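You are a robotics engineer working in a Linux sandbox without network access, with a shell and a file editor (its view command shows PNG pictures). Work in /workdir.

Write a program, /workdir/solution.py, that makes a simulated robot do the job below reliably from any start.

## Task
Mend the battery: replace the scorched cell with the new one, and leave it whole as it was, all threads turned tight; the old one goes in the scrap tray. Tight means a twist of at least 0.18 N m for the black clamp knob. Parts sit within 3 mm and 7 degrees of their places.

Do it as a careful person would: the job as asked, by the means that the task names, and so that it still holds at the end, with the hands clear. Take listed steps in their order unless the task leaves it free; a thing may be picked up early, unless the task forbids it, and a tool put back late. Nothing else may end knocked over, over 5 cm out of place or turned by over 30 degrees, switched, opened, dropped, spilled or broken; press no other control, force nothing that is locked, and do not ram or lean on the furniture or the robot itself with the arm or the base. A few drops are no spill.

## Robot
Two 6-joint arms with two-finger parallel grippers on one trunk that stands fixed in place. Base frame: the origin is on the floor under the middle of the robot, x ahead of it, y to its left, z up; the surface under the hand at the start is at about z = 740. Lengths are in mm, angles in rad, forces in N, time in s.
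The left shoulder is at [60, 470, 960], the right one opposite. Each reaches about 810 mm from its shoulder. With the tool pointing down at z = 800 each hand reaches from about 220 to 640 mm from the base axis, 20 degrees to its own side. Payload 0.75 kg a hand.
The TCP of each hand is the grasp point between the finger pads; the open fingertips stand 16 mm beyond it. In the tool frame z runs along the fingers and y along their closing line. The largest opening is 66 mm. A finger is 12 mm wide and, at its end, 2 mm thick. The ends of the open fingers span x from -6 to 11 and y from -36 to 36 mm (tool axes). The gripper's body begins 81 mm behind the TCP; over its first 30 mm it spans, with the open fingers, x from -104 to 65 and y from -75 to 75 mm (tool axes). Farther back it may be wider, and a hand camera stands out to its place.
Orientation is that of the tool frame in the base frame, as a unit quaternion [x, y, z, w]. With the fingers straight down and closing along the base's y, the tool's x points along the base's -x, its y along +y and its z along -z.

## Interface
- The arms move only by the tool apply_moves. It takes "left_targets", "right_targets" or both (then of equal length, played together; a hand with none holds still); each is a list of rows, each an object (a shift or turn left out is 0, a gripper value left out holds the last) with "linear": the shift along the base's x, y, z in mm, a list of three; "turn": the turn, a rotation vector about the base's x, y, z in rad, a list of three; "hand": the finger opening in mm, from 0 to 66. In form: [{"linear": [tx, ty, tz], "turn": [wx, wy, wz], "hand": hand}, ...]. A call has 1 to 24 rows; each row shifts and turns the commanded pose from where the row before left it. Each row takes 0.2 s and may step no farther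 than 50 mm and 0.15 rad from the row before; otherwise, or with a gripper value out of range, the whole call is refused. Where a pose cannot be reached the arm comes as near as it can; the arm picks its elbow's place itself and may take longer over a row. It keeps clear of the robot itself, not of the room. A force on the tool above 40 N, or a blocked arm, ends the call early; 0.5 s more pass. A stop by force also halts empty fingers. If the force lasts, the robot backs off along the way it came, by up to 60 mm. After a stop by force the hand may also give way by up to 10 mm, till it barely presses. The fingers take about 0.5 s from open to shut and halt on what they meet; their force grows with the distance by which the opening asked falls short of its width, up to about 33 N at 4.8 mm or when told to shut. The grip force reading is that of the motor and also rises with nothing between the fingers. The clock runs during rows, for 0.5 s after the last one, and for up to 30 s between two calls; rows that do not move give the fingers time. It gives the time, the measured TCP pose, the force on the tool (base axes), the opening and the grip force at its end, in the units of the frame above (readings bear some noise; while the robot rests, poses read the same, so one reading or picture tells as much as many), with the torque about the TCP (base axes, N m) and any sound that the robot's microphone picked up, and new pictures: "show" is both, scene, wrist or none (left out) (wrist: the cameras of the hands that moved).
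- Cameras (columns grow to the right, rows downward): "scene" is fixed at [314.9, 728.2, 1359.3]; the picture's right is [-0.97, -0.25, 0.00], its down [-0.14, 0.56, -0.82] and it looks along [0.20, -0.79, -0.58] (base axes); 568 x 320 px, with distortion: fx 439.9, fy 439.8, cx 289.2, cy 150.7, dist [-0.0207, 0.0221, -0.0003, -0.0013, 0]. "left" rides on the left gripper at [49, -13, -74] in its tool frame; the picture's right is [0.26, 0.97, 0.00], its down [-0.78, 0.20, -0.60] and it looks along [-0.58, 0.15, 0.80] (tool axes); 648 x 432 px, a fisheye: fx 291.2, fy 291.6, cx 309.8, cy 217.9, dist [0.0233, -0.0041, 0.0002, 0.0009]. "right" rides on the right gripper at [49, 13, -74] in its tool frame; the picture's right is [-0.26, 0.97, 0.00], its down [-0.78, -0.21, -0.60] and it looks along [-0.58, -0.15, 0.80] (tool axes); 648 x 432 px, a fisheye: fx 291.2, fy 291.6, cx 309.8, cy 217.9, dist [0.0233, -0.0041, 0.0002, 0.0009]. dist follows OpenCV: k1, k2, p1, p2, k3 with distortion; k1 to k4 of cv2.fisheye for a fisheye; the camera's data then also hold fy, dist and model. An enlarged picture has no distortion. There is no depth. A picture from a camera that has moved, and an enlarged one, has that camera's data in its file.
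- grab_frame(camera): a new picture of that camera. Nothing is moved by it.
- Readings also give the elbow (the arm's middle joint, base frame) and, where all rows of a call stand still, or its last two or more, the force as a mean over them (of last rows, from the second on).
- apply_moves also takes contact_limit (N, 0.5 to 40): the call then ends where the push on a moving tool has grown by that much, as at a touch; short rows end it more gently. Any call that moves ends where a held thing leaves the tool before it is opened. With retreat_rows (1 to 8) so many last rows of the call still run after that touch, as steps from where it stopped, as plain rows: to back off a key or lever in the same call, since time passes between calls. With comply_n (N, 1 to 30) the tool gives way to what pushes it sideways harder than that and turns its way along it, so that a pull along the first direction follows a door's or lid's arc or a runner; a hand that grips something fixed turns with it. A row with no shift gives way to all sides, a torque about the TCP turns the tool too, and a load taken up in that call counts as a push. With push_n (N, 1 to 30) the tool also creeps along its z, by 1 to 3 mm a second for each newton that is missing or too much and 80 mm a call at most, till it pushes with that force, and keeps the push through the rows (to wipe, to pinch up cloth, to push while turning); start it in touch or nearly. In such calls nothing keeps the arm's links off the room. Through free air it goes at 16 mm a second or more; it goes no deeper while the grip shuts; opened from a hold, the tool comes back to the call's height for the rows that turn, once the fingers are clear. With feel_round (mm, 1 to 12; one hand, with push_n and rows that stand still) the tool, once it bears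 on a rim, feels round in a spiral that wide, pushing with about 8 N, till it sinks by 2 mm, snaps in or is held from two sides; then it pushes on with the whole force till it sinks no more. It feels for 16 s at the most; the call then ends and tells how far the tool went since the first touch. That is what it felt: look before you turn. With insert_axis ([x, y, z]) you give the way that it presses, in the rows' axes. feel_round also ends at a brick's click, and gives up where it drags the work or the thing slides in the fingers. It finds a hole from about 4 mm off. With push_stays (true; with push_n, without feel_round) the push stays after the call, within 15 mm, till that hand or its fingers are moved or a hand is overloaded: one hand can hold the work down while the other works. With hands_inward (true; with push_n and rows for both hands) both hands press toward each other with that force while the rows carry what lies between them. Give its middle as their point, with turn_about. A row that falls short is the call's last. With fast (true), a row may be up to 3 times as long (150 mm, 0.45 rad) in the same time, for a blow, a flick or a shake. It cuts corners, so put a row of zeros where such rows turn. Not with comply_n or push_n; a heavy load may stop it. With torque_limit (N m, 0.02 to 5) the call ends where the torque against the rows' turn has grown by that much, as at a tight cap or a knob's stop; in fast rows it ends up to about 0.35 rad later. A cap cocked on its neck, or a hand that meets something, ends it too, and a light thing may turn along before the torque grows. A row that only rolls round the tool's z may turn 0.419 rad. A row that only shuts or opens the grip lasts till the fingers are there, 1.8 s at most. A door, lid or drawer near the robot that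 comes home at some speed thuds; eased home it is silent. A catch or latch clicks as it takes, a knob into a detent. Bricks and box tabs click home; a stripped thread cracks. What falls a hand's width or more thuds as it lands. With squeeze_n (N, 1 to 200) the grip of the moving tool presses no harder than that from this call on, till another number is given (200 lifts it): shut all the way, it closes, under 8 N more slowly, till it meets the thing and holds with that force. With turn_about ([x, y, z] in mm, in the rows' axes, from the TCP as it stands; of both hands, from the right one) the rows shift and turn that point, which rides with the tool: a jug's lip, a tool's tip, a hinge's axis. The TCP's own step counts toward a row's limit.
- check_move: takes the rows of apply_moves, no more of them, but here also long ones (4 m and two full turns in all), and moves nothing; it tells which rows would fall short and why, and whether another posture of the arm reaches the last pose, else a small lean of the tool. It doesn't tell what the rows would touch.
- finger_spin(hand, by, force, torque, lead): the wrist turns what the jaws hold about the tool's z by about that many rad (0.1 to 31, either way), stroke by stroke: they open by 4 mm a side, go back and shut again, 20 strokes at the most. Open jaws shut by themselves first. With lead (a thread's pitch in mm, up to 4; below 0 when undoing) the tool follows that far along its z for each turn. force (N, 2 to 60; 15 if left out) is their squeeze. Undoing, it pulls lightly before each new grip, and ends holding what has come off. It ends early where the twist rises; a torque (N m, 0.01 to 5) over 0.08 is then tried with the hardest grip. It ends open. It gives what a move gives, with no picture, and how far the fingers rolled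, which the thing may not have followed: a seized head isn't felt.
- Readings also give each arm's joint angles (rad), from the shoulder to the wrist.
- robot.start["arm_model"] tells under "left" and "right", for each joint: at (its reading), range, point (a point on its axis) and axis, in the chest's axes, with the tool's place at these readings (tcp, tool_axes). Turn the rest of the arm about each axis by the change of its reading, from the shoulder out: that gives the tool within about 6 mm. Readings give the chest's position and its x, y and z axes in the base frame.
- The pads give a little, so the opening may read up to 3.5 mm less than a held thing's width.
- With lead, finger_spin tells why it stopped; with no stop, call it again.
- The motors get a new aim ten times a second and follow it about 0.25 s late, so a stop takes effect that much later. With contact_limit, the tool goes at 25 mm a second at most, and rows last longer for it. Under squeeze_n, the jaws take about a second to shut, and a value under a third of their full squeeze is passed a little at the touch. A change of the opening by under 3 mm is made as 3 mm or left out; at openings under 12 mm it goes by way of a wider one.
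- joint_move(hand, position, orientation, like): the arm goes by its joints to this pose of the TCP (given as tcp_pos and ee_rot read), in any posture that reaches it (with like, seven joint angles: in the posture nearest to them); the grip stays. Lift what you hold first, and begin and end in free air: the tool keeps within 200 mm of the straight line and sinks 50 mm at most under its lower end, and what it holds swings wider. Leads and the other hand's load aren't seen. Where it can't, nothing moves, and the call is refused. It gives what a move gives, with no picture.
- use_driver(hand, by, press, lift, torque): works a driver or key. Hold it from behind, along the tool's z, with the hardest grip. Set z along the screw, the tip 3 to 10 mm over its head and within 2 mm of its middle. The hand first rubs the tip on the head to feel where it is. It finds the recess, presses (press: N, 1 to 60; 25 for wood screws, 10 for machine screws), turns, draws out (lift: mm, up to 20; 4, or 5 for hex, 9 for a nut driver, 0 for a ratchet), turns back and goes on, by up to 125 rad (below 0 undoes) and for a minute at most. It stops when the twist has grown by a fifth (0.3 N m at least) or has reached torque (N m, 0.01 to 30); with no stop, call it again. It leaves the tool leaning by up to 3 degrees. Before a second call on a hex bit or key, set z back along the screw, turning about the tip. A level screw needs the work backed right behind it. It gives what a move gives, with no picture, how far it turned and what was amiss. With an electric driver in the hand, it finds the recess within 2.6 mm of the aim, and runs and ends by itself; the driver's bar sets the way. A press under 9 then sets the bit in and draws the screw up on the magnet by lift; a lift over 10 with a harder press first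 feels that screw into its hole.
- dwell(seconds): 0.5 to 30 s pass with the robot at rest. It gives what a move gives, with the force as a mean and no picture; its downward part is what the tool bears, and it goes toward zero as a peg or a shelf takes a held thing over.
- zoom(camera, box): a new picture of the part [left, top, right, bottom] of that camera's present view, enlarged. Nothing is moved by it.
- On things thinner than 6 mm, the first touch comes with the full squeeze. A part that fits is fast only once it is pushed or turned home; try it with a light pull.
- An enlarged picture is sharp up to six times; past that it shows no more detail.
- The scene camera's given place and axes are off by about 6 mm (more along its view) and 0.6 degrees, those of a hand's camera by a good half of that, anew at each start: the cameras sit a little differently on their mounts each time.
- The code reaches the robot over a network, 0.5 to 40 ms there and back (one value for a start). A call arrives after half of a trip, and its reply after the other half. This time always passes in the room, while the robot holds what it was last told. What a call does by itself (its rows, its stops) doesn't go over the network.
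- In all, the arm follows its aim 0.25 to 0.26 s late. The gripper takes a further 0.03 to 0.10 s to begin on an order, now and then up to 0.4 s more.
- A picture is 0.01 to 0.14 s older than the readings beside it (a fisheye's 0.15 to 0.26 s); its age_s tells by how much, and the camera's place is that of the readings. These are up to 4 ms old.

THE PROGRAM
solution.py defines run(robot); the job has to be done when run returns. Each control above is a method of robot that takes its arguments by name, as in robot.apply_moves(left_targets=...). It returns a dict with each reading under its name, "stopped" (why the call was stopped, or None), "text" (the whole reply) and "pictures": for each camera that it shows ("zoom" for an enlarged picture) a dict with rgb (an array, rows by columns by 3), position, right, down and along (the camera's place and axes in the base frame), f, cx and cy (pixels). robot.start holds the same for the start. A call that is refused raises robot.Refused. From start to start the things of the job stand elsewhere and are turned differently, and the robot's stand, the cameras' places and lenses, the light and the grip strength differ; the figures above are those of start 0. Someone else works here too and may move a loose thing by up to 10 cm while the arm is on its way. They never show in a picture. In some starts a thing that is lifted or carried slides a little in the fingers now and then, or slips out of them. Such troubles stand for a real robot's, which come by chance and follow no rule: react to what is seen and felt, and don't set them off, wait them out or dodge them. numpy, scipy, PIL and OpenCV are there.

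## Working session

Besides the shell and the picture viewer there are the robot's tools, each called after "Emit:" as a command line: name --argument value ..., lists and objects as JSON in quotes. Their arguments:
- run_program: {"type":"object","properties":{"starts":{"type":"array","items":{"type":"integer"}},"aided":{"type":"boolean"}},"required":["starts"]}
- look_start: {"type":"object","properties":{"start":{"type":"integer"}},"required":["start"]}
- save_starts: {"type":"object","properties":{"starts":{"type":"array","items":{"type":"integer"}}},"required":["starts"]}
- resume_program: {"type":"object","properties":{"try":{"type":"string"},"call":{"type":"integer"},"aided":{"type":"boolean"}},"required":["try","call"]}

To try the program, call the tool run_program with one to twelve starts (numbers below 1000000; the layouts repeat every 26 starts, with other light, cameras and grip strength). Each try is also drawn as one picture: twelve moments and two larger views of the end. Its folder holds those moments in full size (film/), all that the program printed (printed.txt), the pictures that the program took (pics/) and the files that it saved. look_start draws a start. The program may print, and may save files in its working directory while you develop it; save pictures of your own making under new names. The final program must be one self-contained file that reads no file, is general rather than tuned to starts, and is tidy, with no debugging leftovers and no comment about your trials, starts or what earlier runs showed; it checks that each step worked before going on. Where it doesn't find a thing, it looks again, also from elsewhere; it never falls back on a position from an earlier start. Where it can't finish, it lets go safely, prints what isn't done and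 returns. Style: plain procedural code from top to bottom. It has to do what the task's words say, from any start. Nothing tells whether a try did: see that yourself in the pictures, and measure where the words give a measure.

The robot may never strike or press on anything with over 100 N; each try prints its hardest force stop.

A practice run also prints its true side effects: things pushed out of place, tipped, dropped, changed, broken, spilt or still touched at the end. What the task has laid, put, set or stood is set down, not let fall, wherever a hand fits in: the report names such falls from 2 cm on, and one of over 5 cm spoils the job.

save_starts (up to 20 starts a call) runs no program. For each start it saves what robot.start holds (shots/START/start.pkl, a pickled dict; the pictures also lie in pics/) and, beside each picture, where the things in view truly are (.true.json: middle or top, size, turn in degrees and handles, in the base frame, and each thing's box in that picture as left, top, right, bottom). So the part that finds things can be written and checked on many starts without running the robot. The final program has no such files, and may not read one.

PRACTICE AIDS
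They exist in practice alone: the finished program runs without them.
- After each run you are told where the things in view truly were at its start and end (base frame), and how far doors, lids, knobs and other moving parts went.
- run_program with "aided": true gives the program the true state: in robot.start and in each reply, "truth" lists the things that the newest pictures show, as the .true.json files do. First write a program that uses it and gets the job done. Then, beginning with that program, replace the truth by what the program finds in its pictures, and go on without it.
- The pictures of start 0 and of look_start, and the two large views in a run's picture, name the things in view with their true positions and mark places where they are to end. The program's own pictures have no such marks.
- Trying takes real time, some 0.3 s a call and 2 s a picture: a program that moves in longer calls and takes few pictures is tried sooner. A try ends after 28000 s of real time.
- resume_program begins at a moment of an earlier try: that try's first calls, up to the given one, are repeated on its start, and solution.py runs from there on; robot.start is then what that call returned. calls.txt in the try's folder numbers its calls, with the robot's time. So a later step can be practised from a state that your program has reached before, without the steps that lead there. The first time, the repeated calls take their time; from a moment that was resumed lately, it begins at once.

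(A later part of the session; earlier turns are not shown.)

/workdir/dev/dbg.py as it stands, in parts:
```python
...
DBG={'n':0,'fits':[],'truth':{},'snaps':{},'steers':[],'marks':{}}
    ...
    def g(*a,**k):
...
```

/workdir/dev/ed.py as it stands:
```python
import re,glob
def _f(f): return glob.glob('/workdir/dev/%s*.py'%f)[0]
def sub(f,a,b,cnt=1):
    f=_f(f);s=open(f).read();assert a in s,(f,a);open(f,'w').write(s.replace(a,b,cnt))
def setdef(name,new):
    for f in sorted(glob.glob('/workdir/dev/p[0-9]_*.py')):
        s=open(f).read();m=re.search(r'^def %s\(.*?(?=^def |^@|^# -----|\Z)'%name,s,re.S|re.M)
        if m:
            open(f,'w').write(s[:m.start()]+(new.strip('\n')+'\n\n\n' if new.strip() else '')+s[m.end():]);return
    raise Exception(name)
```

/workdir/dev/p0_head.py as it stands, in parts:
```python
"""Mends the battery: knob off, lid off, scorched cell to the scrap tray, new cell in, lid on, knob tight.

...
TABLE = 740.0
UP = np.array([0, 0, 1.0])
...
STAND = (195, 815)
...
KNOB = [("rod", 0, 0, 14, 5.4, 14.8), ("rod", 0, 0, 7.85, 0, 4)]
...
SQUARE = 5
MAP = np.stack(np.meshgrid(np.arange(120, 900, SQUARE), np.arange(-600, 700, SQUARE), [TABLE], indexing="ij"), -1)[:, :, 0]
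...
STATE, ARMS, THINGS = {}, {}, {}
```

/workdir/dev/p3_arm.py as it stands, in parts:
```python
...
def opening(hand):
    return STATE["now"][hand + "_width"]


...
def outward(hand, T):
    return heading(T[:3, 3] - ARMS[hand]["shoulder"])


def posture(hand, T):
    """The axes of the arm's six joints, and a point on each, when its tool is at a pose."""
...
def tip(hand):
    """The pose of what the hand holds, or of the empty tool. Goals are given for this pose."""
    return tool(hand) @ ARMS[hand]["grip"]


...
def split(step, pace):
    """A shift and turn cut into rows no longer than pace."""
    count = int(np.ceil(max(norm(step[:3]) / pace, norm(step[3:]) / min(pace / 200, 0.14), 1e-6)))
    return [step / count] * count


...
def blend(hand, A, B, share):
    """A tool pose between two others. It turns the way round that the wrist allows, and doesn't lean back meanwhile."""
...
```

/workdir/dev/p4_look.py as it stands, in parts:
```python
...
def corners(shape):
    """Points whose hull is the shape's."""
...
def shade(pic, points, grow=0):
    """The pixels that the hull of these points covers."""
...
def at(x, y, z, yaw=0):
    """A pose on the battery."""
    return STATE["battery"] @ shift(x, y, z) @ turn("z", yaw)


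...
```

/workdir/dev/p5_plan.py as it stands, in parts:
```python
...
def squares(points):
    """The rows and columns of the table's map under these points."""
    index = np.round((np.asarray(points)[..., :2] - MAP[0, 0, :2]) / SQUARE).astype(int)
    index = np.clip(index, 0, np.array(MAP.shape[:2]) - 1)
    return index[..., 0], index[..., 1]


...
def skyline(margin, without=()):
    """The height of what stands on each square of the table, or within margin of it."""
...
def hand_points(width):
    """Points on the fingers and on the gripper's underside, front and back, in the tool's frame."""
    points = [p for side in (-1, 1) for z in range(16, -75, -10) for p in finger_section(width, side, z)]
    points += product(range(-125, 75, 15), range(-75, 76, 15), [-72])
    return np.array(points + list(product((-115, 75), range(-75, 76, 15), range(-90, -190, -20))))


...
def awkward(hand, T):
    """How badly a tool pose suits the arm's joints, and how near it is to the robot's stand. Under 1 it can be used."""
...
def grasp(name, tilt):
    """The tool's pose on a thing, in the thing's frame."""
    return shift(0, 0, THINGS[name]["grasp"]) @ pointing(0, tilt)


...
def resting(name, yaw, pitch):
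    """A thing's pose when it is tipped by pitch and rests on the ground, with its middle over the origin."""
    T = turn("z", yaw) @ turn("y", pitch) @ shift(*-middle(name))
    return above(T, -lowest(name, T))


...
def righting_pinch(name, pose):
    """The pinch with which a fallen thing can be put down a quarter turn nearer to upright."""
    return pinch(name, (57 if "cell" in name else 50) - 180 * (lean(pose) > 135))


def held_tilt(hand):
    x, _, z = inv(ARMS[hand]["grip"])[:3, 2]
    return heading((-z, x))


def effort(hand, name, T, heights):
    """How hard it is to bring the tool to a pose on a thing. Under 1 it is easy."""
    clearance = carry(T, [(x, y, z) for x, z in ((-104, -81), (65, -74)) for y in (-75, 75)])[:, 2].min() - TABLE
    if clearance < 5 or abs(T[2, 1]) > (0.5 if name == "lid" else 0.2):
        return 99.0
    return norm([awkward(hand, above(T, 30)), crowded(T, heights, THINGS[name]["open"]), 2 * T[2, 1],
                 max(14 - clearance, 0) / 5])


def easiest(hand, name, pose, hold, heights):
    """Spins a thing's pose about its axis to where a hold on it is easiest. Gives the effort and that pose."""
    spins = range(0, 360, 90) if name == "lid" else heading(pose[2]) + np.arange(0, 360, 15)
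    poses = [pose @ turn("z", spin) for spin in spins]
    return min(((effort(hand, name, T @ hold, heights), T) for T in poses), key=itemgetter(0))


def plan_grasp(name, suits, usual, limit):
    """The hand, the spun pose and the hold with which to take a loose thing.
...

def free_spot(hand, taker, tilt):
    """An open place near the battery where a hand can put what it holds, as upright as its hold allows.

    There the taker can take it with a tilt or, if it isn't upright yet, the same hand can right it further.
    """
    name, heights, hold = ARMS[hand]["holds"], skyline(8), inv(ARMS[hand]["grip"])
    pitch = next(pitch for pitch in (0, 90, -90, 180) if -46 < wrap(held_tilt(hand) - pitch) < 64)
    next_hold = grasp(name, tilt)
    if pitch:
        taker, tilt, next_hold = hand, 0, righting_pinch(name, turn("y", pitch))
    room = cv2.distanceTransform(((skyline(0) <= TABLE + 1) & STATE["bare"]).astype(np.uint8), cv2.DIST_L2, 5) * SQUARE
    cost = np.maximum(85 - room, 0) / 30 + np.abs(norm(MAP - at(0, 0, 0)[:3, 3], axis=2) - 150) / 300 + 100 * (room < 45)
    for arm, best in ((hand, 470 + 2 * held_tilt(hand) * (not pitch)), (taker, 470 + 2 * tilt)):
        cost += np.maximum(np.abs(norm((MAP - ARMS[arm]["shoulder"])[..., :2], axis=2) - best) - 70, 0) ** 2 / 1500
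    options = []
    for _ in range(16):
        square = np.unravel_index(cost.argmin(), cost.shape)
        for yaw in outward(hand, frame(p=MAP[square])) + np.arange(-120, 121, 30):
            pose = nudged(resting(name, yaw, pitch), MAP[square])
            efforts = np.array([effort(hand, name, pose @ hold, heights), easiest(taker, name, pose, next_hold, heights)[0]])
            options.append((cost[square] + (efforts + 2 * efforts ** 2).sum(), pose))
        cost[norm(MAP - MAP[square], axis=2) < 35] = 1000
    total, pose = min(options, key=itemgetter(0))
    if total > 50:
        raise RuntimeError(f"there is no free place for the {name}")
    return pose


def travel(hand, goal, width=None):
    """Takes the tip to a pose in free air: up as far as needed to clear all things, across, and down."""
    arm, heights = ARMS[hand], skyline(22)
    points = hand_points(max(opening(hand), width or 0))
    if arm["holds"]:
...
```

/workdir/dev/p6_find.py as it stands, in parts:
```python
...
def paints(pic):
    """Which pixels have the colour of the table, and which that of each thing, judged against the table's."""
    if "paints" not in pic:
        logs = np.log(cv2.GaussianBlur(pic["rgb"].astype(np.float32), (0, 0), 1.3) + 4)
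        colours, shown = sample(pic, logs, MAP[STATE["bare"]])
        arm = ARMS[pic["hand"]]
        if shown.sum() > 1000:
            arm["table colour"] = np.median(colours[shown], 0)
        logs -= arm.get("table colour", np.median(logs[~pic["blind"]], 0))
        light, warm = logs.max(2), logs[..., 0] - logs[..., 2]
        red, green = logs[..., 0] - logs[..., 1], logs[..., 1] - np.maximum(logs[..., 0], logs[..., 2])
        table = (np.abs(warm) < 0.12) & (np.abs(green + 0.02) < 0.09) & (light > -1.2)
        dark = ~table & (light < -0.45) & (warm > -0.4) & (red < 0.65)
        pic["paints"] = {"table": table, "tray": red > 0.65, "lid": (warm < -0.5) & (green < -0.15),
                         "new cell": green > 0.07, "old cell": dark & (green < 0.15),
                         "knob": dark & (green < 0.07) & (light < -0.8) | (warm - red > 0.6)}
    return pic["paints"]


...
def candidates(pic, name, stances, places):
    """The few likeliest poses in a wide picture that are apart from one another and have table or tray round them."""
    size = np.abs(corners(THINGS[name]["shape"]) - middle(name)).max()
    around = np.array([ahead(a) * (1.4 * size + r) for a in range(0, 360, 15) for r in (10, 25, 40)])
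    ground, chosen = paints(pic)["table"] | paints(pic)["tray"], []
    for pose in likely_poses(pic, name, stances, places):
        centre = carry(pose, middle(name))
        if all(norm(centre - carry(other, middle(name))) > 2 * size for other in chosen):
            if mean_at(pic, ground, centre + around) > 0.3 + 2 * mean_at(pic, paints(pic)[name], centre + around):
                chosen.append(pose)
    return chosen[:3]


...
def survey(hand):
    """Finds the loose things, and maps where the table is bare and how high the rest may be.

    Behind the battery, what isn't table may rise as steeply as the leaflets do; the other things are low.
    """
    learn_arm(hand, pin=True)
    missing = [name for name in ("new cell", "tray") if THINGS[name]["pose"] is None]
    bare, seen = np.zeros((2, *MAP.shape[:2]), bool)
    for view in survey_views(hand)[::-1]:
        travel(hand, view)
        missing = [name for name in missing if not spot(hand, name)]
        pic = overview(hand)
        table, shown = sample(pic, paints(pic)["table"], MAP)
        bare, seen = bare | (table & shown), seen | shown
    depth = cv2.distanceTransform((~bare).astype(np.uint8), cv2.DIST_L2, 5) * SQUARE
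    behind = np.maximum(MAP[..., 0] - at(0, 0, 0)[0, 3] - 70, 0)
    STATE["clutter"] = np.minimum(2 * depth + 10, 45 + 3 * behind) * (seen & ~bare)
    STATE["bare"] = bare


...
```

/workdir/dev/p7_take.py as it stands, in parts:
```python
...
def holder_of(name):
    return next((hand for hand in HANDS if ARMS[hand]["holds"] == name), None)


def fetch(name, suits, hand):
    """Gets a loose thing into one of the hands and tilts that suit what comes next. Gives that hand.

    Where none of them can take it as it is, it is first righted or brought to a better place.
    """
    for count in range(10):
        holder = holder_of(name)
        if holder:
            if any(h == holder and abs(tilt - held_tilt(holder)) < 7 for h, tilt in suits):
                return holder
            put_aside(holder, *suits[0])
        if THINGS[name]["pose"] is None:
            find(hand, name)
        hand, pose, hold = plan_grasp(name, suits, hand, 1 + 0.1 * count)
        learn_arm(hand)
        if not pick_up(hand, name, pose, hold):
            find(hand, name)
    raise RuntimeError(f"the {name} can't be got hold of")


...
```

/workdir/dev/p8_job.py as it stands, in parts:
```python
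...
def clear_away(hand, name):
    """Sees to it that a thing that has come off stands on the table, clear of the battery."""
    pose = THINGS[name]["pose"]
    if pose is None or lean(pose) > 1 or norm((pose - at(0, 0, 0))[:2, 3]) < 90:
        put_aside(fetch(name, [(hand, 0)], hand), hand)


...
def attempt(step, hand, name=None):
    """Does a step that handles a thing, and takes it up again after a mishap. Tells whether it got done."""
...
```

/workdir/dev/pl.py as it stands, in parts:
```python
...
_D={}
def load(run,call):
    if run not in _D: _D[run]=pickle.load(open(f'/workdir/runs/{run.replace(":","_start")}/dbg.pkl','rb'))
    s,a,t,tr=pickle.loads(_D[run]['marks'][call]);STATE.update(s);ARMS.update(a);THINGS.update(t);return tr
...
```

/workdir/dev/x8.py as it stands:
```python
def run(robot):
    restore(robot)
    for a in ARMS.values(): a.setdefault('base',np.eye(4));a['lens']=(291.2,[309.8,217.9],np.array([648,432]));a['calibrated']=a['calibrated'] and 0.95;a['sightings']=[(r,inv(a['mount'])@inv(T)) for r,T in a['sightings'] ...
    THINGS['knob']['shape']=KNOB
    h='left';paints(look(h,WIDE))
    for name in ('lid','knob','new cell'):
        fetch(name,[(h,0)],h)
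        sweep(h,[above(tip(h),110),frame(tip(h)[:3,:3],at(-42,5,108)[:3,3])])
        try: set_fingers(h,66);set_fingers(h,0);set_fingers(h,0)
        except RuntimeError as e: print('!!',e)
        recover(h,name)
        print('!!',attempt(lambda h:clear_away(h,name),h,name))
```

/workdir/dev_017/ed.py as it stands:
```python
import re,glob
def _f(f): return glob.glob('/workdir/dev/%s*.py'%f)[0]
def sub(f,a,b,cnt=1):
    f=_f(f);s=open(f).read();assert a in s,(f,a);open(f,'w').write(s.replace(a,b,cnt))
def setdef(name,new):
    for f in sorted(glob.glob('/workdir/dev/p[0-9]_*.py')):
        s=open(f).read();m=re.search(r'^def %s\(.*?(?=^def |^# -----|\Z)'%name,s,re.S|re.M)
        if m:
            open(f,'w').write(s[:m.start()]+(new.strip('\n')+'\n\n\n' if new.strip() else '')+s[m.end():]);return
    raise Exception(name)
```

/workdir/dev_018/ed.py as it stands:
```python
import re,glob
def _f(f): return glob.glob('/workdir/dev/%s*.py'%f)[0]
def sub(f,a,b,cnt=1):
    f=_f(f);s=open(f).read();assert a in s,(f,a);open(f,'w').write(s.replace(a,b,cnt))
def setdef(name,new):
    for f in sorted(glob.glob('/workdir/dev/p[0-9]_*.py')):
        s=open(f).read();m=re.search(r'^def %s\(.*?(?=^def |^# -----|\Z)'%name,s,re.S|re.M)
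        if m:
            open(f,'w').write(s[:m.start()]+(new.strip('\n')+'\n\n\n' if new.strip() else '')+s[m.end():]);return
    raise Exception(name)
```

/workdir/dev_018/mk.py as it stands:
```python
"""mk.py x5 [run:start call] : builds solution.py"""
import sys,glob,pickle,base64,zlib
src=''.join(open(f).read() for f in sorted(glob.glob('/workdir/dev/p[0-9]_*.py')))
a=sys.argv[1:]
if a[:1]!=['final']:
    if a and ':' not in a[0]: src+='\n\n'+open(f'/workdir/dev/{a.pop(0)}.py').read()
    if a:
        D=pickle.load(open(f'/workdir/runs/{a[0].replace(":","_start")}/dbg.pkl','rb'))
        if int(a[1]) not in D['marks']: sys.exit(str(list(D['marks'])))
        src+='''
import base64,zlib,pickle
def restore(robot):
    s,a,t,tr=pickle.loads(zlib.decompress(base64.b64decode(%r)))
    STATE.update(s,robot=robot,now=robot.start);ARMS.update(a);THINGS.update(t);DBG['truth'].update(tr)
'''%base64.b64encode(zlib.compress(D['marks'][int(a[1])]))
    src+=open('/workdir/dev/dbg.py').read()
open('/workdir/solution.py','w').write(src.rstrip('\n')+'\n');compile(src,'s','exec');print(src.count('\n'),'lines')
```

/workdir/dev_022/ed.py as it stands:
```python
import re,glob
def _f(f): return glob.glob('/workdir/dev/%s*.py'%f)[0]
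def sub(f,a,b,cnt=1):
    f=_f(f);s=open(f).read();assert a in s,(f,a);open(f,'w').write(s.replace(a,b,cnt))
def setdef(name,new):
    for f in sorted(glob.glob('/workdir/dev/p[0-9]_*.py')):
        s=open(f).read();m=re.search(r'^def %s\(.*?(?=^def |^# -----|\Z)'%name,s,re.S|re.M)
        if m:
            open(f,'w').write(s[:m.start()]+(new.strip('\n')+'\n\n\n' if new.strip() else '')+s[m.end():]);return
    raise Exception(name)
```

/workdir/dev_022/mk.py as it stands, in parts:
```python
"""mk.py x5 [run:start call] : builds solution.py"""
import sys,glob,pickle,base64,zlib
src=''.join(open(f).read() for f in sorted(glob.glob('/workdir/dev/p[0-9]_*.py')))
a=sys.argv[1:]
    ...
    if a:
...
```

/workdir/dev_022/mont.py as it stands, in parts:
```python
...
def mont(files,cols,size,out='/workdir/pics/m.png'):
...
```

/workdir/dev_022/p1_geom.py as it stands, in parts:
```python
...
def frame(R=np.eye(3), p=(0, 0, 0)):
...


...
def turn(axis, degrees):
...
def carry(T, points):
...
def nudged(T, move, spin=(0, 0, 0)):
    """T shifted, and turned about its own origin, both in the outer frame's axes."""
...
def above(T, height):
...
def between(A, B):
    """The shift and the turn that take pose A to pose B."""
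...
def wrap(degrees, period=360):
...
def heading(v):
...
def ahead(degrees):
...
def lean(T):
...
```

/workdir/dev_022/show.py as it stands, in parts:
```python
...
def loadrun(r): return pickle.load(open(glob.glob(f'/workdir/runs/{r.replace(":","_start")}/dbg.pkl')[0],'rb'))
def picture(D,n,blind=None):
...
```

View /workdir/pics/m.png

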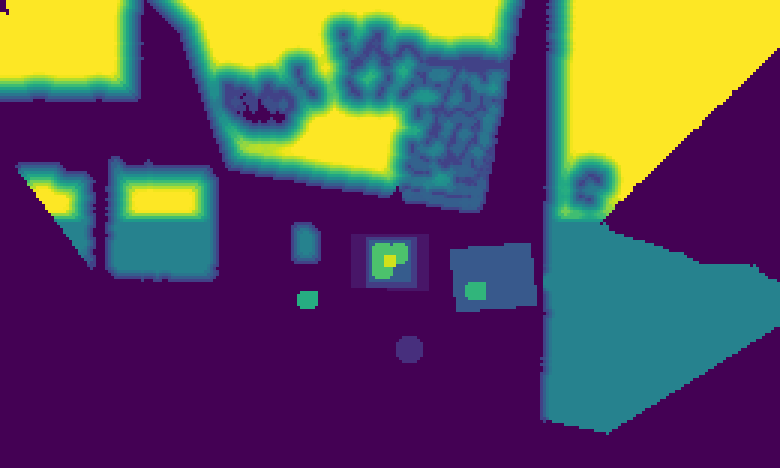

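```bash
cd /workdir/dev; grep -v '^$' ../runs/025_start48/printed.txt | grep -B8 Traceback | sed 's/  */ /g'| cut -c1-230; python3 - <<'E'
from ed import *
setdef('awkward','''def awkward(hand, T, lift=0):
    """How badly a tool pose, up to so many mm higher, suits the arm's joints and its stand. Under 1 it can be used."""
    axes, pivots = posture(hand, T)
    bend, fore_roll, hand_roll = np.arccos(np.clip([axes[3] @ axes[5], axes[4] @ axes[2], axes[4] @ T[:3, 1]], -1, 1))
    far, elbow = norm(pivots[3] + (10 + lift) * UP - pivots[0]), (pivots[2] - pivots[0])[2]
    room = (carry(T, hand_points(66))[:, ::2] - STAND).max(1).min()
    over = np.array([max((far - ARMS[hand]["links"][:2].sum() + 7) / 12, (65 - elbow) / 25), (260 - far) / 30,
                     (15 - room) / 15, (0.6 - bend) / 0.2, (bend - 1.9) / 0.15, (fore_roll - 1.3) / 0.4,
                     (hand_roll - 2.35) / 0.35])
    return (np.maximum(over + 0.5, 0) ** 2).sum() / 2.25 + 0.04 * (fore_roll + hand_roll)
''')
sub('p5','awkward(hand, above(T, 30))','awkward(hand, T, 30)')
setdef('free_spot','''def free_spot(hand, taker, tilt):
    """An open place near the battery where a hand can put what it holds, as upright as its hold allows.

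    There the taker can take it with a tilt or, if it isn't upright yet, the same hand can right it further.
    """
    name, heights, hold = ARMS[hand]["holds"], skyline(8), inv(ARMS[hand]["grip"])
    pitch = next(pitch for pitch in (0, 90, -90, 180) if -46 < wrap(held_tilt(hand) - pitch) < 64)
    next_hold = grasp(name, tilt)
    if pitch:
        taker, tilt, next_hold = hand, 0, righting_pinch(name, turn("y", pitch))
    room = cv2.distanceTransform(((skyline(0) <= TABLE + 1) & STATE["bare"]).astype(np.uint8), cv2.DIST_L2, 5) * SQUARE
    cost = np.maximum(85 - room, 0) / 30 + np.abs(norm(MAP - at(0, 0, 0)[:3, 3], axis=2) - 150) / 300
    for arm, best in ((hand, 470 + 2 * held_tilt(hand) * (not pitch)), (taker, 470 + 2 * tilt)):
        cost += np.maximum(np.abs(norm((MAP - ARMS[arm]["shoulder"])[..., :2], axis=2) - best) - 70, 0) ** 2 / 1500
    if pitch or held_tilt(hand) > 45:
        cost = np.sqrt(cost) / 3
    cost[room < 45] = np.inf
    least, choice = 50.0, None
    while cost.min() + 1 < least:
        square = np.unravel_index(cost.argmin(), cost.shape)
        for yaw in outward(hand, frame(p=MAP[square])) + np.arange(-120, 121, 20):
            pose = nudged(resting(name, yaw, pitch), MAP[square])
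            total = cost[square] + 2 * (0.25 + effort(hand, name, pose @ hold, heights)) ** 2
            if total < least:
                total += 2 * (0.25 + easiest(taker, name, pose, next_hold, heights)[0]) ** 2
            if total < least:
                least, choice = total, pose
        cost[norm(MAP - MAP[square], axis=2) < 30] = np.inf
    if choice is None:
        raise RuntimeError(f"there is no free place for the {name}")
    return choice
''')
sub('p6','''    depth = cv2.distanceTransform((~bare).astype(np.uint8), cv2.DIST_L2, 5) * SQUARE
    behind = np.maximum(MAP[..., 0] - at(0, 0, 0)[0, 3] - 70, 0)
''','''    behind = np.maximum(MAP[..., 0] - at(0, 0, 0)[0, 3] - 70, 0)
    bare &= ~np.logical_or.accumulate(seen & ~bare & (behind > 45))
    depth = cv2.distanceTransform((~bare).astype(np.uint8), cv2.DIST_L2, 5) * SQUARE
''')
E
cat > t11.py <<'E'
from pl import *
rng=np.random.default_rng(0);V=len(sys.argv)>1
def sim(name,h0):
    hand=h0;log=[]
    for count in range(10):
        holder=holder_of(name)
        if holder:
            if holder==h0 and abs(held_tilt(holder))<7: ARMS[holder].update(holds=None,grip=np.eye(4));return log,True
            t=time.time();g=free_spot(holder,h0,0);T=g@inv(ARMS[holder]['grip'])
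            log.append(f"p{effort(holder,name,T,skyline(8)):.1f}({g[0,3]:.0f},{g[1,3]:.0f};{time.time()-t:.0f}s)")
            THINGS[name]['pose']=nudged(g,np.r_[rng.normal(0,1.5,2),0]);ARMS[holder].update(holds=None,grip=np.eye(4))
        hand,pose,hold=plan_grasp(name,[(h0,0)],hand,1+0.1*count)
        log.append(f"{hand[0].upper()}{lean(pose):.0f}/{180-lean(pose@hold):.0f}:{effort(hand,name,pose@hold,skyline(8,[name])):.1f}")
        ARMS[hand].update(holds=name,grip=inv(hold));THINGS[name]['pose']=None
    return log,False
for f in sorted(glob.glob('/workdir/runs/019_*/printed.txt')):
    run=f.split('/')[3].replace('_start',':');import re
    m=re.search(r">> fit_cell \['(\w+)'\] call (\d+)",open(f).read())
    if not m: continue
    for name,pitch in (('lid',180),('knob',180),('new cell',90)):
        load(run,int(m[2]));THINGS['knob']['shape']=KNOB
        for a in ARMS.values(): a.setdefault('base',np.eye(4))
        H=skyline(28,[name])
        while 1:
            p=at(0,0,0)[:3,3]+rng.uniform(70,170)*ahead(rng.uniform(90,270))
            if H[squares(p)]<TABLE+7 and p[0]>260: break
        THINGS[name]['pose']=nudged(resting(name,rng.uniform(0,360),pitch),p)
        try: log,ok=sim(name,m[1])
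        except RuntimeError as e: log,ok=[str(e)],False
        print(run,name[:4],p[:2].round(),'' if ok else 'FAIL',' '.join(log[:9]))
    _D.clear()
E
time python3 t11.py
```

```text
 fit 1577 376 knob 0.85 [-0.66 0.08 -0.12] [ 0.38 1.2 -0. ]
Mishap: the knob can't be got hold of.
!! False
>> fetch ['new cell', 'left'] call 1577 t 2394.4 real 3058
>> pick_up ['left', 'new cell'] call 1577 t 2394.4 real 3058
 lean 0 at [397. 184. 740.] tool yaw -5 tilt 0
 # 1578 apply_moves None ['left hand out of reach, approached as far as the arm can: row 23 (row 23: joint 6 at its end (1 is at the shoulder); short by 3.0 mm and 0.105 rad)']
 # 1579 apply_moves None ['left hand out of reach, approached as far as the arm can: row 2 (row 2: joint 4, 6 at its end (1 is at the shoulder); short by 3.0 mm and 0.105 rad)']
!! Traceback (most recent call last):
019:37 lid [377. 197.]  L180/0:0.0 p0.3(375,375;1s) L180/0:0.2 p0.3(375,375;1s) L180/0:0.2 p0.3(375,375;1s) L180/50:1.2 p0.3(309,378;0s) L90/40:0.1
019:37 knob [440.  29.]  L180/0:0.3 p0.2(590,205;2s) L180/50:0.1 p0.1(312,395;1s) L90/40:0.4 p0.6(590,205;1s) L0/0:0.1
019:37 new  [467. -61.]  R90/20:0.3 p0.1(446,-29;0s) R90/10:0.0 p0.0(446,-29;0s) R90/33:1.2 p0.8(395,20;0s) L0/0:0.0Traceback (most recent call last):
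  File "/workdir/dev/t11.py", line 31, in <module>
    _D.clear()
    ^^
NameError: name '_D' is not defined

real	0m9.584s
user	0m8.778s
sys	0m0.591s
```

```bash
cd /workdir/dev; sed -i 's/_D/DD/g' pl.py t11.py; cat > t12.py <<'E'
from pl import *
load('025:48',1);D=DD['025:48'];last=None
for n,s in sorted(D['snaps'].items()):
    q=np.array(s['now']['left_joint angles']);k=(q[5]<0)
    if k!=last: print(n,q,pq if last is not None else '')
    last=k;pq=(n,q)
E
python3 t12.py; grep -E "reach|^>> (pick_up|put_aside)|^   lean" ../runs/025_start48/printed.txt | sed 's/  */ /g' | cut -c1-150 | sed -n '26,36p'; time python3 t11.py
```

```text
1 [ 1.    1.01  0.    0.76 -0.02  0.94 -0.04] 
>> put_aside ['left', 'left', 0] call 221 t 583.0 real 499
>> pick_up ['left', 'lid'] call 235 t 609.4 real 552
 lean 90 at [317. 190. 768.] tool yaw -60 tilt 1
>> put_aside ['left', 'left', 0] call 249 t 632.4 real 586
>> pick_up ['left', 'lid'] call 263 t 652.9 real 622
 lean 90 at [320. 121. 767.] tool yaw -29 tilt 40
>> put_aside ['left', 'left', 0] call 278 t 674.6 real 654
 # 300 apply_moves None ['left hand out of reach, approached as far as the arm can: row 8 (row 8: joint 2 at its end (1 is at the shoulder); short by 
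>> pick_up ['left', 'lid'] call 302 t 714.7 real 731
 lean 0 at [494. 270. 740.] tool yaw -60 tilt 0
>> put_aside ['left', 'left'] call 314 t 732.5 real 758
019:37 lid [377. 197.]  L180/0:0.0 p0.3(375,375;1s) L180/0:0.2 p0.3(375,375;1s) L180/0:0.2 p0.3(375,375;1s) L180/50:1.2 p0.3(309,378;1s) L90/40:0.1
019:37 knob [440.  29.]  L180/0:0.3 p0.2(590,205;2s) L180/50:0.1 p0.1(312,395;1s) L90/40:0.4 p0.6(590,205;1s) L0/0:0.1
019:37 new  [467. -61.]  R90/20:0.3 p0.1(446,-29;0s) R90/10:0.0 p0.0(446,-29;0s) R90/33:1.2 p0.8(395,20;0s) L0/0:0.0
019:39 lid [361.  98.]  L180/10:0.1 p0.1(400,225;0s) L180/50:0.5 p0.5(403,231;0s) L90/40:0.1 p0.4(420,230;0s) L0/0:0.1
019:39 knob [376.  58.]  L180/0:0.1 p0.0(300,-25;0s) L180/50:0.7 p0.1(364,445;1s) L90/40:0.0 p0.1(275,-35;0s) L0/0:0.0
019:39 new  [377. 106.]  L90/10:1.0 p0.1(450,373;0s) L90/33:0.1 p0.6(455,300;1s) L0/0:0.0
019:47 lid [446. 139.]  L180/50:0.4 p0.1(377,214;0s) L90/40:0.1 p0.4(450,280;0s) L0/0:0.1
019:47 knob [449. 127.]  L180/50:0.2 p0.3(411,545;1s) L90/40:0.1 p0.2(395,135;0s) L0/0:0.0
019:47 new  [359. 179.]  L90/0:0.0 p0.0(371,231;0s) L90/33:0.0 p0.2(435,155;0s) L0/0:0.0
019:48 lid [348. -42.]  L180/0:0.1 p0.1(300,-45;1s) L180/50:0.5 p0.0(314,283;0s) L90/40:0.1 p0.5(310,-45;0s) L0/0:0.1
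019:48 knob [383. 135.]  L180/0:0.1 p0.1(260,-60;2s) L180/50:0.4 p0.1(331,390;1s) L90/40:0.0 p0.6(295,-55;0s) L0/0:0.0
019:48 new  [425. -21.]  R90/0:1.4 p0.1(292,-197;0s) R90/33:0.3 p1.0(295,185;0s) L0/0:0.0
019:49 lid [459. 227.]  L180/10:0.5 p0.1(440,295;0s) L180/50:0.5 p0.0(379,173;0s) L90/40:0.1 p0.1(425,10;0s) L0/0:0.1
019:49 knob [430. 184.]  L180/50:0.2 p0.0(358,195;1s) L90/0:0.0 p0.1(393,130;0s) L90/40:0.0 p0.2(390,90;0s) L0/0:0.0
019:49 new  [444. 181.]  L90/10:0.6 p0.1(382,206;0s) L90/33:0.0 p0.2(435,130;0s) L0/0:0.0
019:50 lid [452. 188.]  L180/0:1.5 p0.0(345,125;0s) L180/50:0.4 p0.1(408,268;0s) L90/40:0.1 p0.3(340,30;0s) L0/0:0.1
019:50 knob [446. 186.]  L180/50:0.2 p0.1(412,515;0s) L90/40:0.1 p0.2(390,100;0s) L0/0:0.0
019:50 new  [358. 153.]  L90/0:0.0 p0.0(450,360;0s) L90/33:0.6 p0.4(350,0;0s) L0/0:0.0
019:51 lid [477. -10.]  L180/50:0.9 p0.1(417,483;0s) L90/40:0.1 p0.6(445,595;0s) L0/0:0.3
019:51 knob [445. 274.]  L180/0:0.0 p0.0(410,20;1s) L180/50:0.1 p0.1(394,455;0s) L90/40:0.8 p0.1(415,20;0s) L0/0:0.0
019:51 new  [511.  73.]  L90/10:1.3 p0.1(448,541;0s) L90/33:0.1 p0.2(415,20;0s) L0/0:0.0
019:52 lid [460. 241.]  L180/10:0.6 p0.1(455,290;0s) L180/50:0.4 p0.3(362,229;0s) L90/40:0.1 p0.2(430,130;0s) L0/0:0.3
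019:52 knob [495. 263.]  L180/0:0.0 p0.0(370,120;0s) L180/50:0.5 p0.1(409,465;1s) L90/40:0.1 p0.2(420,115;0s) L0/0:0.0
019:52 new  [453. 305.]  L90/0:0.0 p0.0(474,386;0s) L90/33:0.3 p0.3(430,100;0s) L0/0:0.0
019:54 lid [399.  63.]  L180/20:1.3 p0.1(615,210;0s) L180/50:0.1 p0.0(366,443;0s) L90/40:0.1 p0.7(605,235;0s) L0/0:0.2
019:54 knob [422.  34.]  L180/0:0.1 p0.1(585,200;2s) L180/50:0.1 p0.1(335,420;1s) L90/40:0.3 p0.6(640,370;1s) L0/0:0.2
019:54 new  [330. 164.]  L90/0:0.0 p0.2(332,261;0s) L90/33:0.0 p0.4(285,30;0s) L0/0:0.0
019:56 lid [478. 253.]  L180/0:0.0 p0.0(400,170;1s) L180/50:0.6 p0.1(406,328;0s) L90/40:0.1 p0.6(380,230;0s) L0/0:0.0
019:56 knob [454. 241.]  L180/50:0.5 p0.1(356,395;0s) L90/40:0.0 p0.4(475,245;0s) L0/0:0.0
019:56 new  [506. -67.]  R90/10:0.0 p0.1(347,-134;0s) R90/0:0.0 p0.0(347,-134;0s) R90/0:0.1 p0.0(347,-134;0s) R90/33:1.2 p1.8(335,60;1s) L0/0:0.0
019:57 lid [390. -61.]  R180/20:0.4 p0.1(330,-155;0s) R180/50:0.5 p0.3(343,-118;0s) R90/40:0.1 p0.4(280,-55;0s) R0/0:0.1
019:57 knob [ 392. -206.]  R180/50:0.4 p0.0(445,-236;1s) R90/40:0.9 p0.4(460,-205;0s) R0/0:0.0
019:57 new  [ 312. -103.]  R90/33:0.1 p0.3(545,-290;0s) R0/0:0.0
real	0m37.671s
user	0m35.791s
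sys	0m1.604s
```

```bash
cd /workdir/dev; python3 - <<'E'
from ed import *
sub('p7','1 + 0.1 * count','min(1 + 0.3 * count, 1.6)')
sub('p7','for count in range(10):\n        holder','for count in range(8):\n        holder')
sub('x8',"print('!!',attempt(lambda h:clear_away(h,name),h,name))","""clear_away(h,name);print('!! done',name,DBG['n'])""")
E
cd ..; python3 dev/mk.py x8 019:48 186
```

```text
1883 lines
```

Emit:
resume_program --try "runs/019_start48" --call 186 --aided true

```text
start 48: the program ran to its end; ended at 449 s after 97 calls; force stops 0; side effects: pk lid is still touched; picture: runs/026_start48/film.png
truly, at the start (base frame, mm): green cell middle [484.0, 69.0, 782.0], turned -90.0 degrees; green cell middle [484.0, 41.0, 782.0], turned -90.0 degrees; green cell middle [456.0, 69.0, 782.0], turned -90.0 degrees; new cell middle [403.0, 191.0, 772.0], turned -157.0 degrees; blue contact lid middle [470.0, 55.0, 817.0], turned -90.0 degrees; black clamp knob middle [470.0, 55.0, 832.0], turned -90.0 degrees; scorched cell middle [456.0, 41.0, 782.0], turned -90.0 degrees; scrap top [442.0, -115.0, 744.0], turned -85.0 degrees; battery case middle [470.0, 55.0, 790.0], turned -90.0 degrees; cell stand middle [490.0, 195.0, 750.0], turned -90.0 degrees; scrap tray middle [442.0, -115.0, 754.0], turned -85.0 degrees; blue blade fuse middle [468.0, 376.0, 758.0], turned -90.0 degrees; leaflet middle [680.0, 102.0, 873.0], turned -99.0 degrees; green terminal plug middle [520.0, 376.0, 757.0], turned -90.0 degrees; orange terminal plug middle [576.0, 376.0, 757.0], turned -90.0 degrees; brass contact ring middle [520.0, -270.0, 744.0], turned -90.0 degrees
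truly, at the end (base frame, mm): green cell middle [484.0, 69.0, 782.0], turned -90.0 degrees; green cell middle [484.0, 41.0, 782.0], turned -90.0 degrees; green cell middle [456.0, 69.0, 782.0], turned -89.0 degrees; new cell middle [403.0, 191.0, 772.0], turned -157.0 degrees; blue contact lid middle [477.0, 331.0, 834.0], turned -20.0 degrees; black clamp knob middle [295.0, 6.0, 748.0], turned 180.0 degrees; scorched cell middle [423.0, -88.0, 776.0], turned 169.0 degrees; scrap top [442.0, -115.0, 744.0], turned -85.0 degrees; blue blade fuse middle [468.0, 376.0, 758.0], turned -90.0 degrees; green terminal plug middle [520.0, 376.0, 757.0], turned -90.0 degrees; red blade fuse middle [468.0, 428.0, 758.0], turned -90.0 degrees; green terminal plug middle [520.0, 428.0, 757.0], turned 90.0 degrees; orange terminal plug middle [576.0, 376.0, 757.0], turned -90.0 degrees; slotted pad middle [520.0, 428.0, 747.0], turned -90.0 degrees; black relay middle [576.0, 428.0, 762.0], turned 90.0 degrees; cell stand middle [490.0, 195.0, 750.0], turned -90.0 degrees
```

```bash
cd /workdir; cat > dev/sm2 <<'E'
#!/bin/bash
for f in /workdir/runs/$1*/printed.txt; do echo "== ${f#/workdir/runs/}"; grep -E '^!!|Error|^Mishap|^Not done|mended|not sighted|^   lean|^     at |out of reach|^>> (find|wedge_in|recover) ' $f | sed 's/  */ /g;s/hand out of reach, approached as far as the arm can//' | cut -c1-${W:-130} | head -${2:-50}; done
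E
chmod +x dev/sm2; dev/sm2 026
```

```text
== 026_start48/printed.txt
 lean 2 at [318. 115. 739.] tool yaw -31 tilt 2
!! the lid has slipped out of the fingers
>> recover ['left', 'lid'] call 18 t 307.2 real 36
>> find ['left', 'lid'] call 20 t 311.1 real 39
 at [318.81 59.49 753.95] -132 lean 180
 lean 180 at [319. 59. 754.] tool yaw 106 tilt 0
 lean 180 at [330. 229. 754.] tool yaw -91 tilt 50
 lean 90 at [316. 295. 768.] tool yaw -59 tilt 40
 # 97 apply_moves None ['left : row 15 (row 15: joint 6 at its end (1 is at the shoulder); short by 12.0 mm and 0.087 rad)']
!! Traceback (most recent call last):
 raise RuntimeError(f"the {hand} arm can't get there")
RuntimeError: the left arm can't get there
```

```bash
cd /workdir/dev; python3 - <<'E'
from ed import *
setdef('blend','''def blend(hand, A, B, share):
    """A tool pose between two others. It turns the way round that the wrist allows, and leans less while it does."""
    outs = np.array([outward(hand, A), outward(hand, B)])
    rolls = wrap(np.array([heading(A[:3, 1]), heading(B[:3, 1])]) - 90 - outs)
    first, last = [turn("z", -yaw) @ frame(T[:3, :3]) for yaw, T in zip(outs + rolls, (A, B))]
    T = nudged(first, 0, share * between(first, last)[1])
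    less = np.degrees(np.arcsin(T[0, 2])) * min(np.ptp(rolls) / 90, 1) * np.sin(np.pi * share)
    T = turn("z", np.dot([1 - share, share], outs + rolls)) @ turn("y", less) @ T
    return frame(T[:3, :3], A[:3, 3] + share * (B[:3, 3] - A[:3, 3]))
''')
E
cd ..; python3 dev/mk.py x8 019:48 186
```

```text
1884 lines
```

Emit:
resume_program --try "runs/019_start48" --call 186 --aided true

```text
start 48: the program ran to its end; ended at 485 s after 111 calls; force stops 0; side effects: pk lid is still touched; picture: runs/027_start48/film.png
truly, at the start (base frame, mm): green cell middle [484.0, 69.0, 782.0], turned -90.0 degrees; green cell middle [484.0, 41.0, 782.0], turned -90.0 degrees; green cell middle [456.0, 69.0, 782.0], turned -90.0 degrees; new cell middle [403.0, 191.0, 772.0], turned -157.0 degrees; blue contact lid middle [470.0, 55.0, 817.0], turned -90.0 degrees; black clamp knob middle [470.0, 55.0, 832.0], turned -90.0 degrees; scorched cell middle [456.0, 41.0, 782.0], turned -90.0 degrees; scrap top [442.0, -115.0, 744.0], turned -85.0 degrees; battery case middle [470.0, 55.0, 790.0], turned -90.0 degrees; cell stand middle [490.0, 195.0, 750.0], turned -90.0 degrees; scrap tray middle [442.0, -115.0, 754.0], turned -85.0 degrees; blue blade fuse middle [468.0, 376.0, 758.0], turned -90.0 degrees; leaflet middle [680.0, 102.0, 873.0], turned -99.0 degrees; green terminal plug middle [520.0, 376.0, 757.0], turned -90.0 degrees; orange terminal plug middle [576.0, 376.0, 757.0], turned -90.0 degrees; brass contact ring middle [520.0, -270.0, 744.0], turned -90.0 degrees
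truly, at the end (base frame, mm): green cell middle [484.0, 69.0, 782.0], turned -90.0 degrees; green cell middle [484.0, 41.0, 782.0], turned -90.0 degrees; green cell middle [456.0, 69.0, 782.0], turned -90.0 degrees; new cell middle [403.0, 191.0, 772.0], turned -157.0 degrees; blue contact lid middle [391.0, 437.0, 829.0], turned 72.0 degrees; black clamp knob middle [324.0, 20.0, 748.0], turned 180.0 degrees; scorched cell middle [423.0, -88.0, 776.0], turned 169.0 degrees; scrap top [442.0, -115.0, 744.0], turned -85.0 degrees; red blade fuse middle [468.0, 428.0, 758.0], turned -90.0 degrees; yellow blade fuse middle [468.0, 480.0, 758.0], turned -90.0 degrees; blue blade fuse middle [468.0, 376.0, 758.0], turned -90.0 degrees; green terminal plug middle [520.0, 428.0, 757.0], turned 90.0 degrees; slotted pad middle [520.0, 428.0, 747.0], turned -90.0 degrees; green terminal plug middle [520.0, 480.0, 757.0], turned -90.0 degrees; green terminal plug middle [520.0, 376.0, 757.0], turned -90.0 degrees; black relay middle [576.0, 428.0, 762.0], turned 90.0 degrees
```

```bash
cd /workdir; dev/sm2 027
```

```text
== 027_start48/printed.txt
 lean 2 at [318. 115. 739.] tool yaw -31 tilt 2
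!! the lid has slipped out of the fingers
>> recover ['left', 'lid'] call 22 t 311.8 real 36
>> find ['left', 'lid'] call 24 t 315.7 real 38
 at [381.86 30.79 753.95] -172 lean 180
 lean 180 at [382. 31. 754.] tool yaw -118 tilt 10
 lean 180 at [300. 234. 754.] tool yaw -101 tilt 50
 lean 90 at [314. 284. 767.] tool yaw 118 tilt 40
!! Traceback (most recent call last):
 raise RuntimeError(f"there is no bare place for the {name}")
RuntimeError: there is no bare place for the lid
```

```bash
cd /workdir; W=150 dev/lg 027:48 'lean 90' 30 '^       st|^     fit|^     error|^  go_ex'; cat dev/show.py | head -40
```

```text
 lean 90 at [314. 284. 767.] tool yaw 118 tilt 40
 travel [66] 81+2 -> [-146. 290.5 85.3] ax [-2.2 -37. ] yaw 85.3 F [1.4, -1.2, 2.3] Mz -0.03 w 66.0 lead [2 -1 1 -8 -2 8]
 close_on ['lid'] 94+1 -> [-147.1 253.2 34.8] ax [-3.2 -36.3] yaw 84.7 F [-1.2, -0.1, -0.1] Mz 0.03 w 55.4 lead [7 -22 -7 0 8 -8]
 rise [15] 95+1 -> [-151.5 234.2 44.6] ax [4.8 57.1] yaw 85.2 F [0.7, -0.6, -5.8] Mz 0.03 w 55.4 lead [3 -24 0 -5 2 -6]
>> put_aside ['left', 'left', 0] call 97 t 435.0 real 167
 travel [] 97+2 -> [-154.2 -93.3 81.6] ax [0. -0.1] yaw -103.2 F [-3.0, 3.0, 2.4] Mz 0.06 w 55.4 lead [6 -10 -14 -9 4 7]
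 travel [] 100+2 -> [-125. 120.7 84.4] ax [-0.2 0.3] yaw 73.8 F [-0.8, 3.7, 1.4] Mz -0.04 w 55.4 lead [4 -7 -10 4 1 -4]
 travel [] 103+2 -> [-133. 190.6 83.1] ax [-0.3 0.2] yaw -139.1 F [-2.7, 0.5, 1.5] Mz -0.04 w 55.4 lead [3 -7 -12 -7 2 2]
 travel [] 106+1 -> [-199. -112.3 81.8] ax [-0.2 -0.3] yaw -128.5 F [-2.1, 3.4, 1.3] Mz -0.03 w 55.4 lead [-3 -10 -10 -16 0 8]
 travel [] 108+2 -> [-80.6 382.8 83.4] ax [-0.3 -0.4] yaw 73.8 F [-2.8, 1.2, 1.3] Mz 0.0 w 55.4 lead [5 -7 -12 3 1 -5]
!! Traceback (most recent call last):
 File "solution.py", line 1880, in run
 try: _run(robot)
 ~~~~^^^^^^^
 File "solution.py", line 1806, in run
 clear_away(h,name);print('!! done',name,DBG['n'])
 ~~~~~~~~~~^^^^^^^^
 File "solution.py", line 1498, in clear_away
 put_aside(fetch(name, [(hand, 0)], hand), hand)
 ~~~~~^^^^^^^^^^^^^^^^^^^^^^^^^
 File "solution.py", line 1857, in g
 r=f(*a,**k)
 File "solution.py", line 1403, in fetch
 put_aside(holder, *suits[0])
 ~~~~~~~~~^^^^^^^^^^^^^^^^^^^
 File "solution.py", line 1857, in g
 r=f(*a,**k)
 File "solution.py", line 1386, in put_aside
 raise RuntimeError(f"there is no bare place for the {name}")
RuntimeError: there is no bare place for the lid
"""show.py run k1 k2 ... : overlays of fits"""
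import sys,pickle,glob
sys.path.insert(0,'/workdir/dev')
exec(''.join(open(f).read() for f in sorted(glob.glob('/workdir/dev/p[0-6]_*.py'))))
from mont import mont
np.set_printoptions(precision=2,suppress=True,linewidth=200)
def loadrun(r): return pickle.load(open(glob.glob(f'/workdir/runs/{r.replace(":","_start")}/dbg.pkl')[0],'rb'))
def picture(D,n,blind=None):
    p=dict(D['snaps'][n]);p['rgb']=cv2.imdecode(p['png'],1);p['n']=n
    p['tone']=cv2.GaussianBlur((255*((p['rgb']+8.)/263)**0.6).astype(np.float32),(0,0),0.8)
    sh=p['rgb'].shape[:2]
    p['blind']=np.zeros(sh,bool) if blind is None else np.unpackbits(blind)[:sh[0]*sh[1]].reshape(sh)>0
    return p
def overlay(pic,shape,guess,T,text=''):
    im=(255*(pic['rgb']/255.)**0.6).astype(np.uint8);im[pic['blind'],0]=np.minimum(im[pic['blind'],0],220)+25
    for TT,col in((guess,(255,0,255)),(T,(255,255,0))):
        if TT is None: continue
        for u in edge_points(pic,shape,TT,max(1.5,7*TT[2,3]/pic['f'])*(2 if TT is guess else 1))[1]: cv2.circle(im,tuple(np.round(u*16).astype(int)),10,col,-1,cv2.LINE_AA,4)
    cv2.putText(im,text,(30,20),0,.6,(255,0,0),2);return im
if __name__=='__main__':
    ims=[];size=560
    for a in sys.argv[1:]:
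        if ':' in a: D=loadrun(a);continue
        if a[0]=='s': size=int(a[1:]);continue
        if a[0]=='n': ims.append(overlay(picture(D,int(a[1:])),None,None,None,a));continue
        f=D['fits'][int(a)];ims.append(overlay(picture(D,f['n'],f['blind']),f['shape'],f['guess'],f['T'],f"{a} call {f['n']} {f['name']} {f['s']:.2f}"))
    mont(ims,min(len(ims),1700//size),size)
```

```bash
cd /workdir; grep -E "fit (9[0-9]|10[0-9]) " runs/027_start48/printed.txt; cat > dev/t13.py <<'E'
from show import *
exec(open('/workdir/dev/p7_take.py').read())
D=loadrun(sys.argv[1]);STATE.update(D['state']);ims=[]
for n in map(int,sys.argv[2:]):
    p=picture(D,n);h=p['hand'];ARMS[h]=p['arm'];STATE['now']=p['now'];THINGS.update(p['things'])
    im=p['rgb'].copy()
    m=shade(p, carry(tip(h), corners(THINGS[ARMS[h]['holds']]['shape'])), 6)
    cv2.drawContours(im,cv2.findContours(m.astype(np.uint8),0,1)[0],-1,(255,0,0),1)
    cv2.drawContours(im,cv2.findContours(paints(p)['table'].astype(np.uint8),1,1)[0],-1,(255,255,0),1)
    ims.append(im)
mont(ims,len(ims),520)
E
python3 dev/t13.py 027:48 100 103 111
```

```text
     fit 97 22 lid 0.98 [0.12 0.04 0.59] [ 0.3  -0.86 -0.03]
```

View /workdir/pics/m.png

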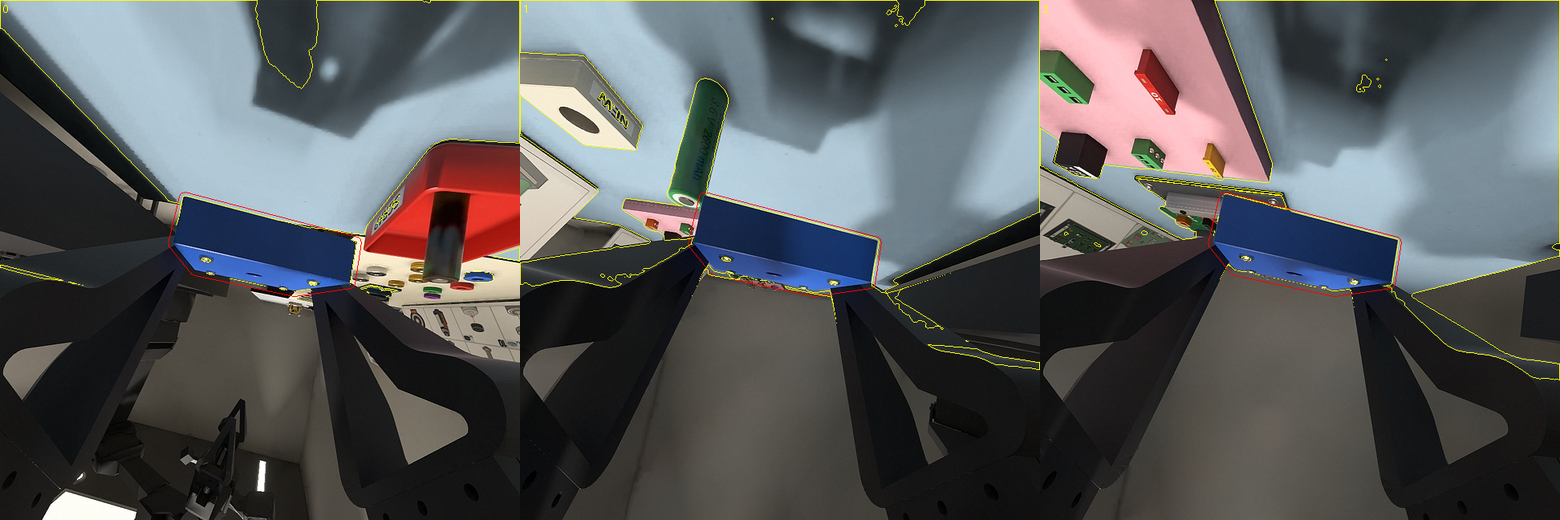

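```bash
cd /workdir; cat > dev/t14.py <<'E'
from show import *
D=loadrun('027:48')
for n in (100,103,106,108,111):
    p=picture(D,n);logs=np.log(cv2.GaussianBlur(p["rgb"].astype(np.float32), (0, 0), 1.3) + 4)-D['snaps'][111]['arm']['table colour']
    H,W=logs.shape[:2];r=logs[:H//5,W//3:2*W//3].reshape(-1,3);r=r[np.argsort(r.max(1))][:3000]
    print(n,np.percentile(r.max(1),[1,50,99]),np.percentile(r[:,0]-r[:,2],[1,50,99]),np.percentile(r[:,1]-np.maximum(r[:,0],r[:,2]),[1,50,99]))
E
python3 dev/t14.py
```

```text
100 [-1.44 -1.34 -1.3 ] [-0.04 -0.01  0.02] [-0.01  0.    0.02]
103 [-1.6  -1.37 -1.3 ] [-0.25 -0.01  0.01] [-0.    0.01  0.42]
106 [-1.3  -1.27 -1.26] [-0.02 -0.    0.01] [-0.    0.01  0.02]
108 [-1.43 -1.39 -1.36] [-0.05 -0.03  0.  ] [-0.03 -0.01  0.02]
111 [-1.52 -1.44 -1.42] [-0.05  0.    0.03] [-0.03 -0.    0.01]
```

```bash
cd /workdir/dev; python3 - <<'E'
from ed import *
sub('p6','''        table = (np.abs(warm) < 0.12) & (np.abs(green + 0.02) < 0.09) & (light > -1.2)
''','''        shaded = (np.abs(warm) < 0.12) & (np.abs(green + 0.02) < 0.09) & (light > -2)
        table = shaded & (light > -1.2)
''')
sub('p6','''        pic["paints"] = {"table": table, "tray": red > 0.65, "lid": (warm < -0.5) & (green < -0.15),
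                         "new cell": green > 0.07, "old cell": dark & (green < 0.15),''','''        pic["paints"] = {"table": table, "shaded table": shaded, "tray": red > 0.65, "new cell": green > 0.07,
                         "lid": (warm < -0.5) & (green < -0.15), "old cell": dark & (green < 0.15),''')
sub('p7','paints(pic)["table"]','paints(pic)["shaded table"]')
E
cat > x10.py <<'E'
_job=run
def run(robot):
    """fake slips: the fingers open for a moment at a random call while holding"""
    global play_rows
    seed=int(abs(robot.start['left_tcp_pos'][0])*1000);rng=np.random.default_rng(seed)
    names=list(rng.choice(['knob','lid','new cell','knob2','lid2'],2,replace=False));wait={n:int(rng.integers(1,6)) for n in names};print('!! plan',wait)
    _pr=play_rows
    def play_rows(hand,steps,width=None,**o):
        n=ARMS[hand]['holds']
        if n in('knob','lid') and THINGS['new cell']['seat']: n+='2'
        if n in wait and width is None and not o:
            wait[n]-=1
            if wait[n]<=0:
                del wait[n];steps=list(steps);k=int(rng.integers(1,len(steps)+1))
                _pr(hand,steps[:k]);print('!! fake slip',n,DBG['n'],(inv(at(0,0,0))@tip(hand))[:3,3].round())
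                _pr(hand,[np.zeros(6)],min(66,opening(hand)+9))
                return _pr(hand,steps[k:]+[np.r_[0,0,5,0,0,0]]*3+[np.zeros(6)]) or _pr(hand,[np.zeros(6)],0)
        return _pr(hand,steps,width,**o)
    _job(robot)
E
cd ..; python3 dev/mk.py x8 019:48 186
```

```text
1885 lines
```

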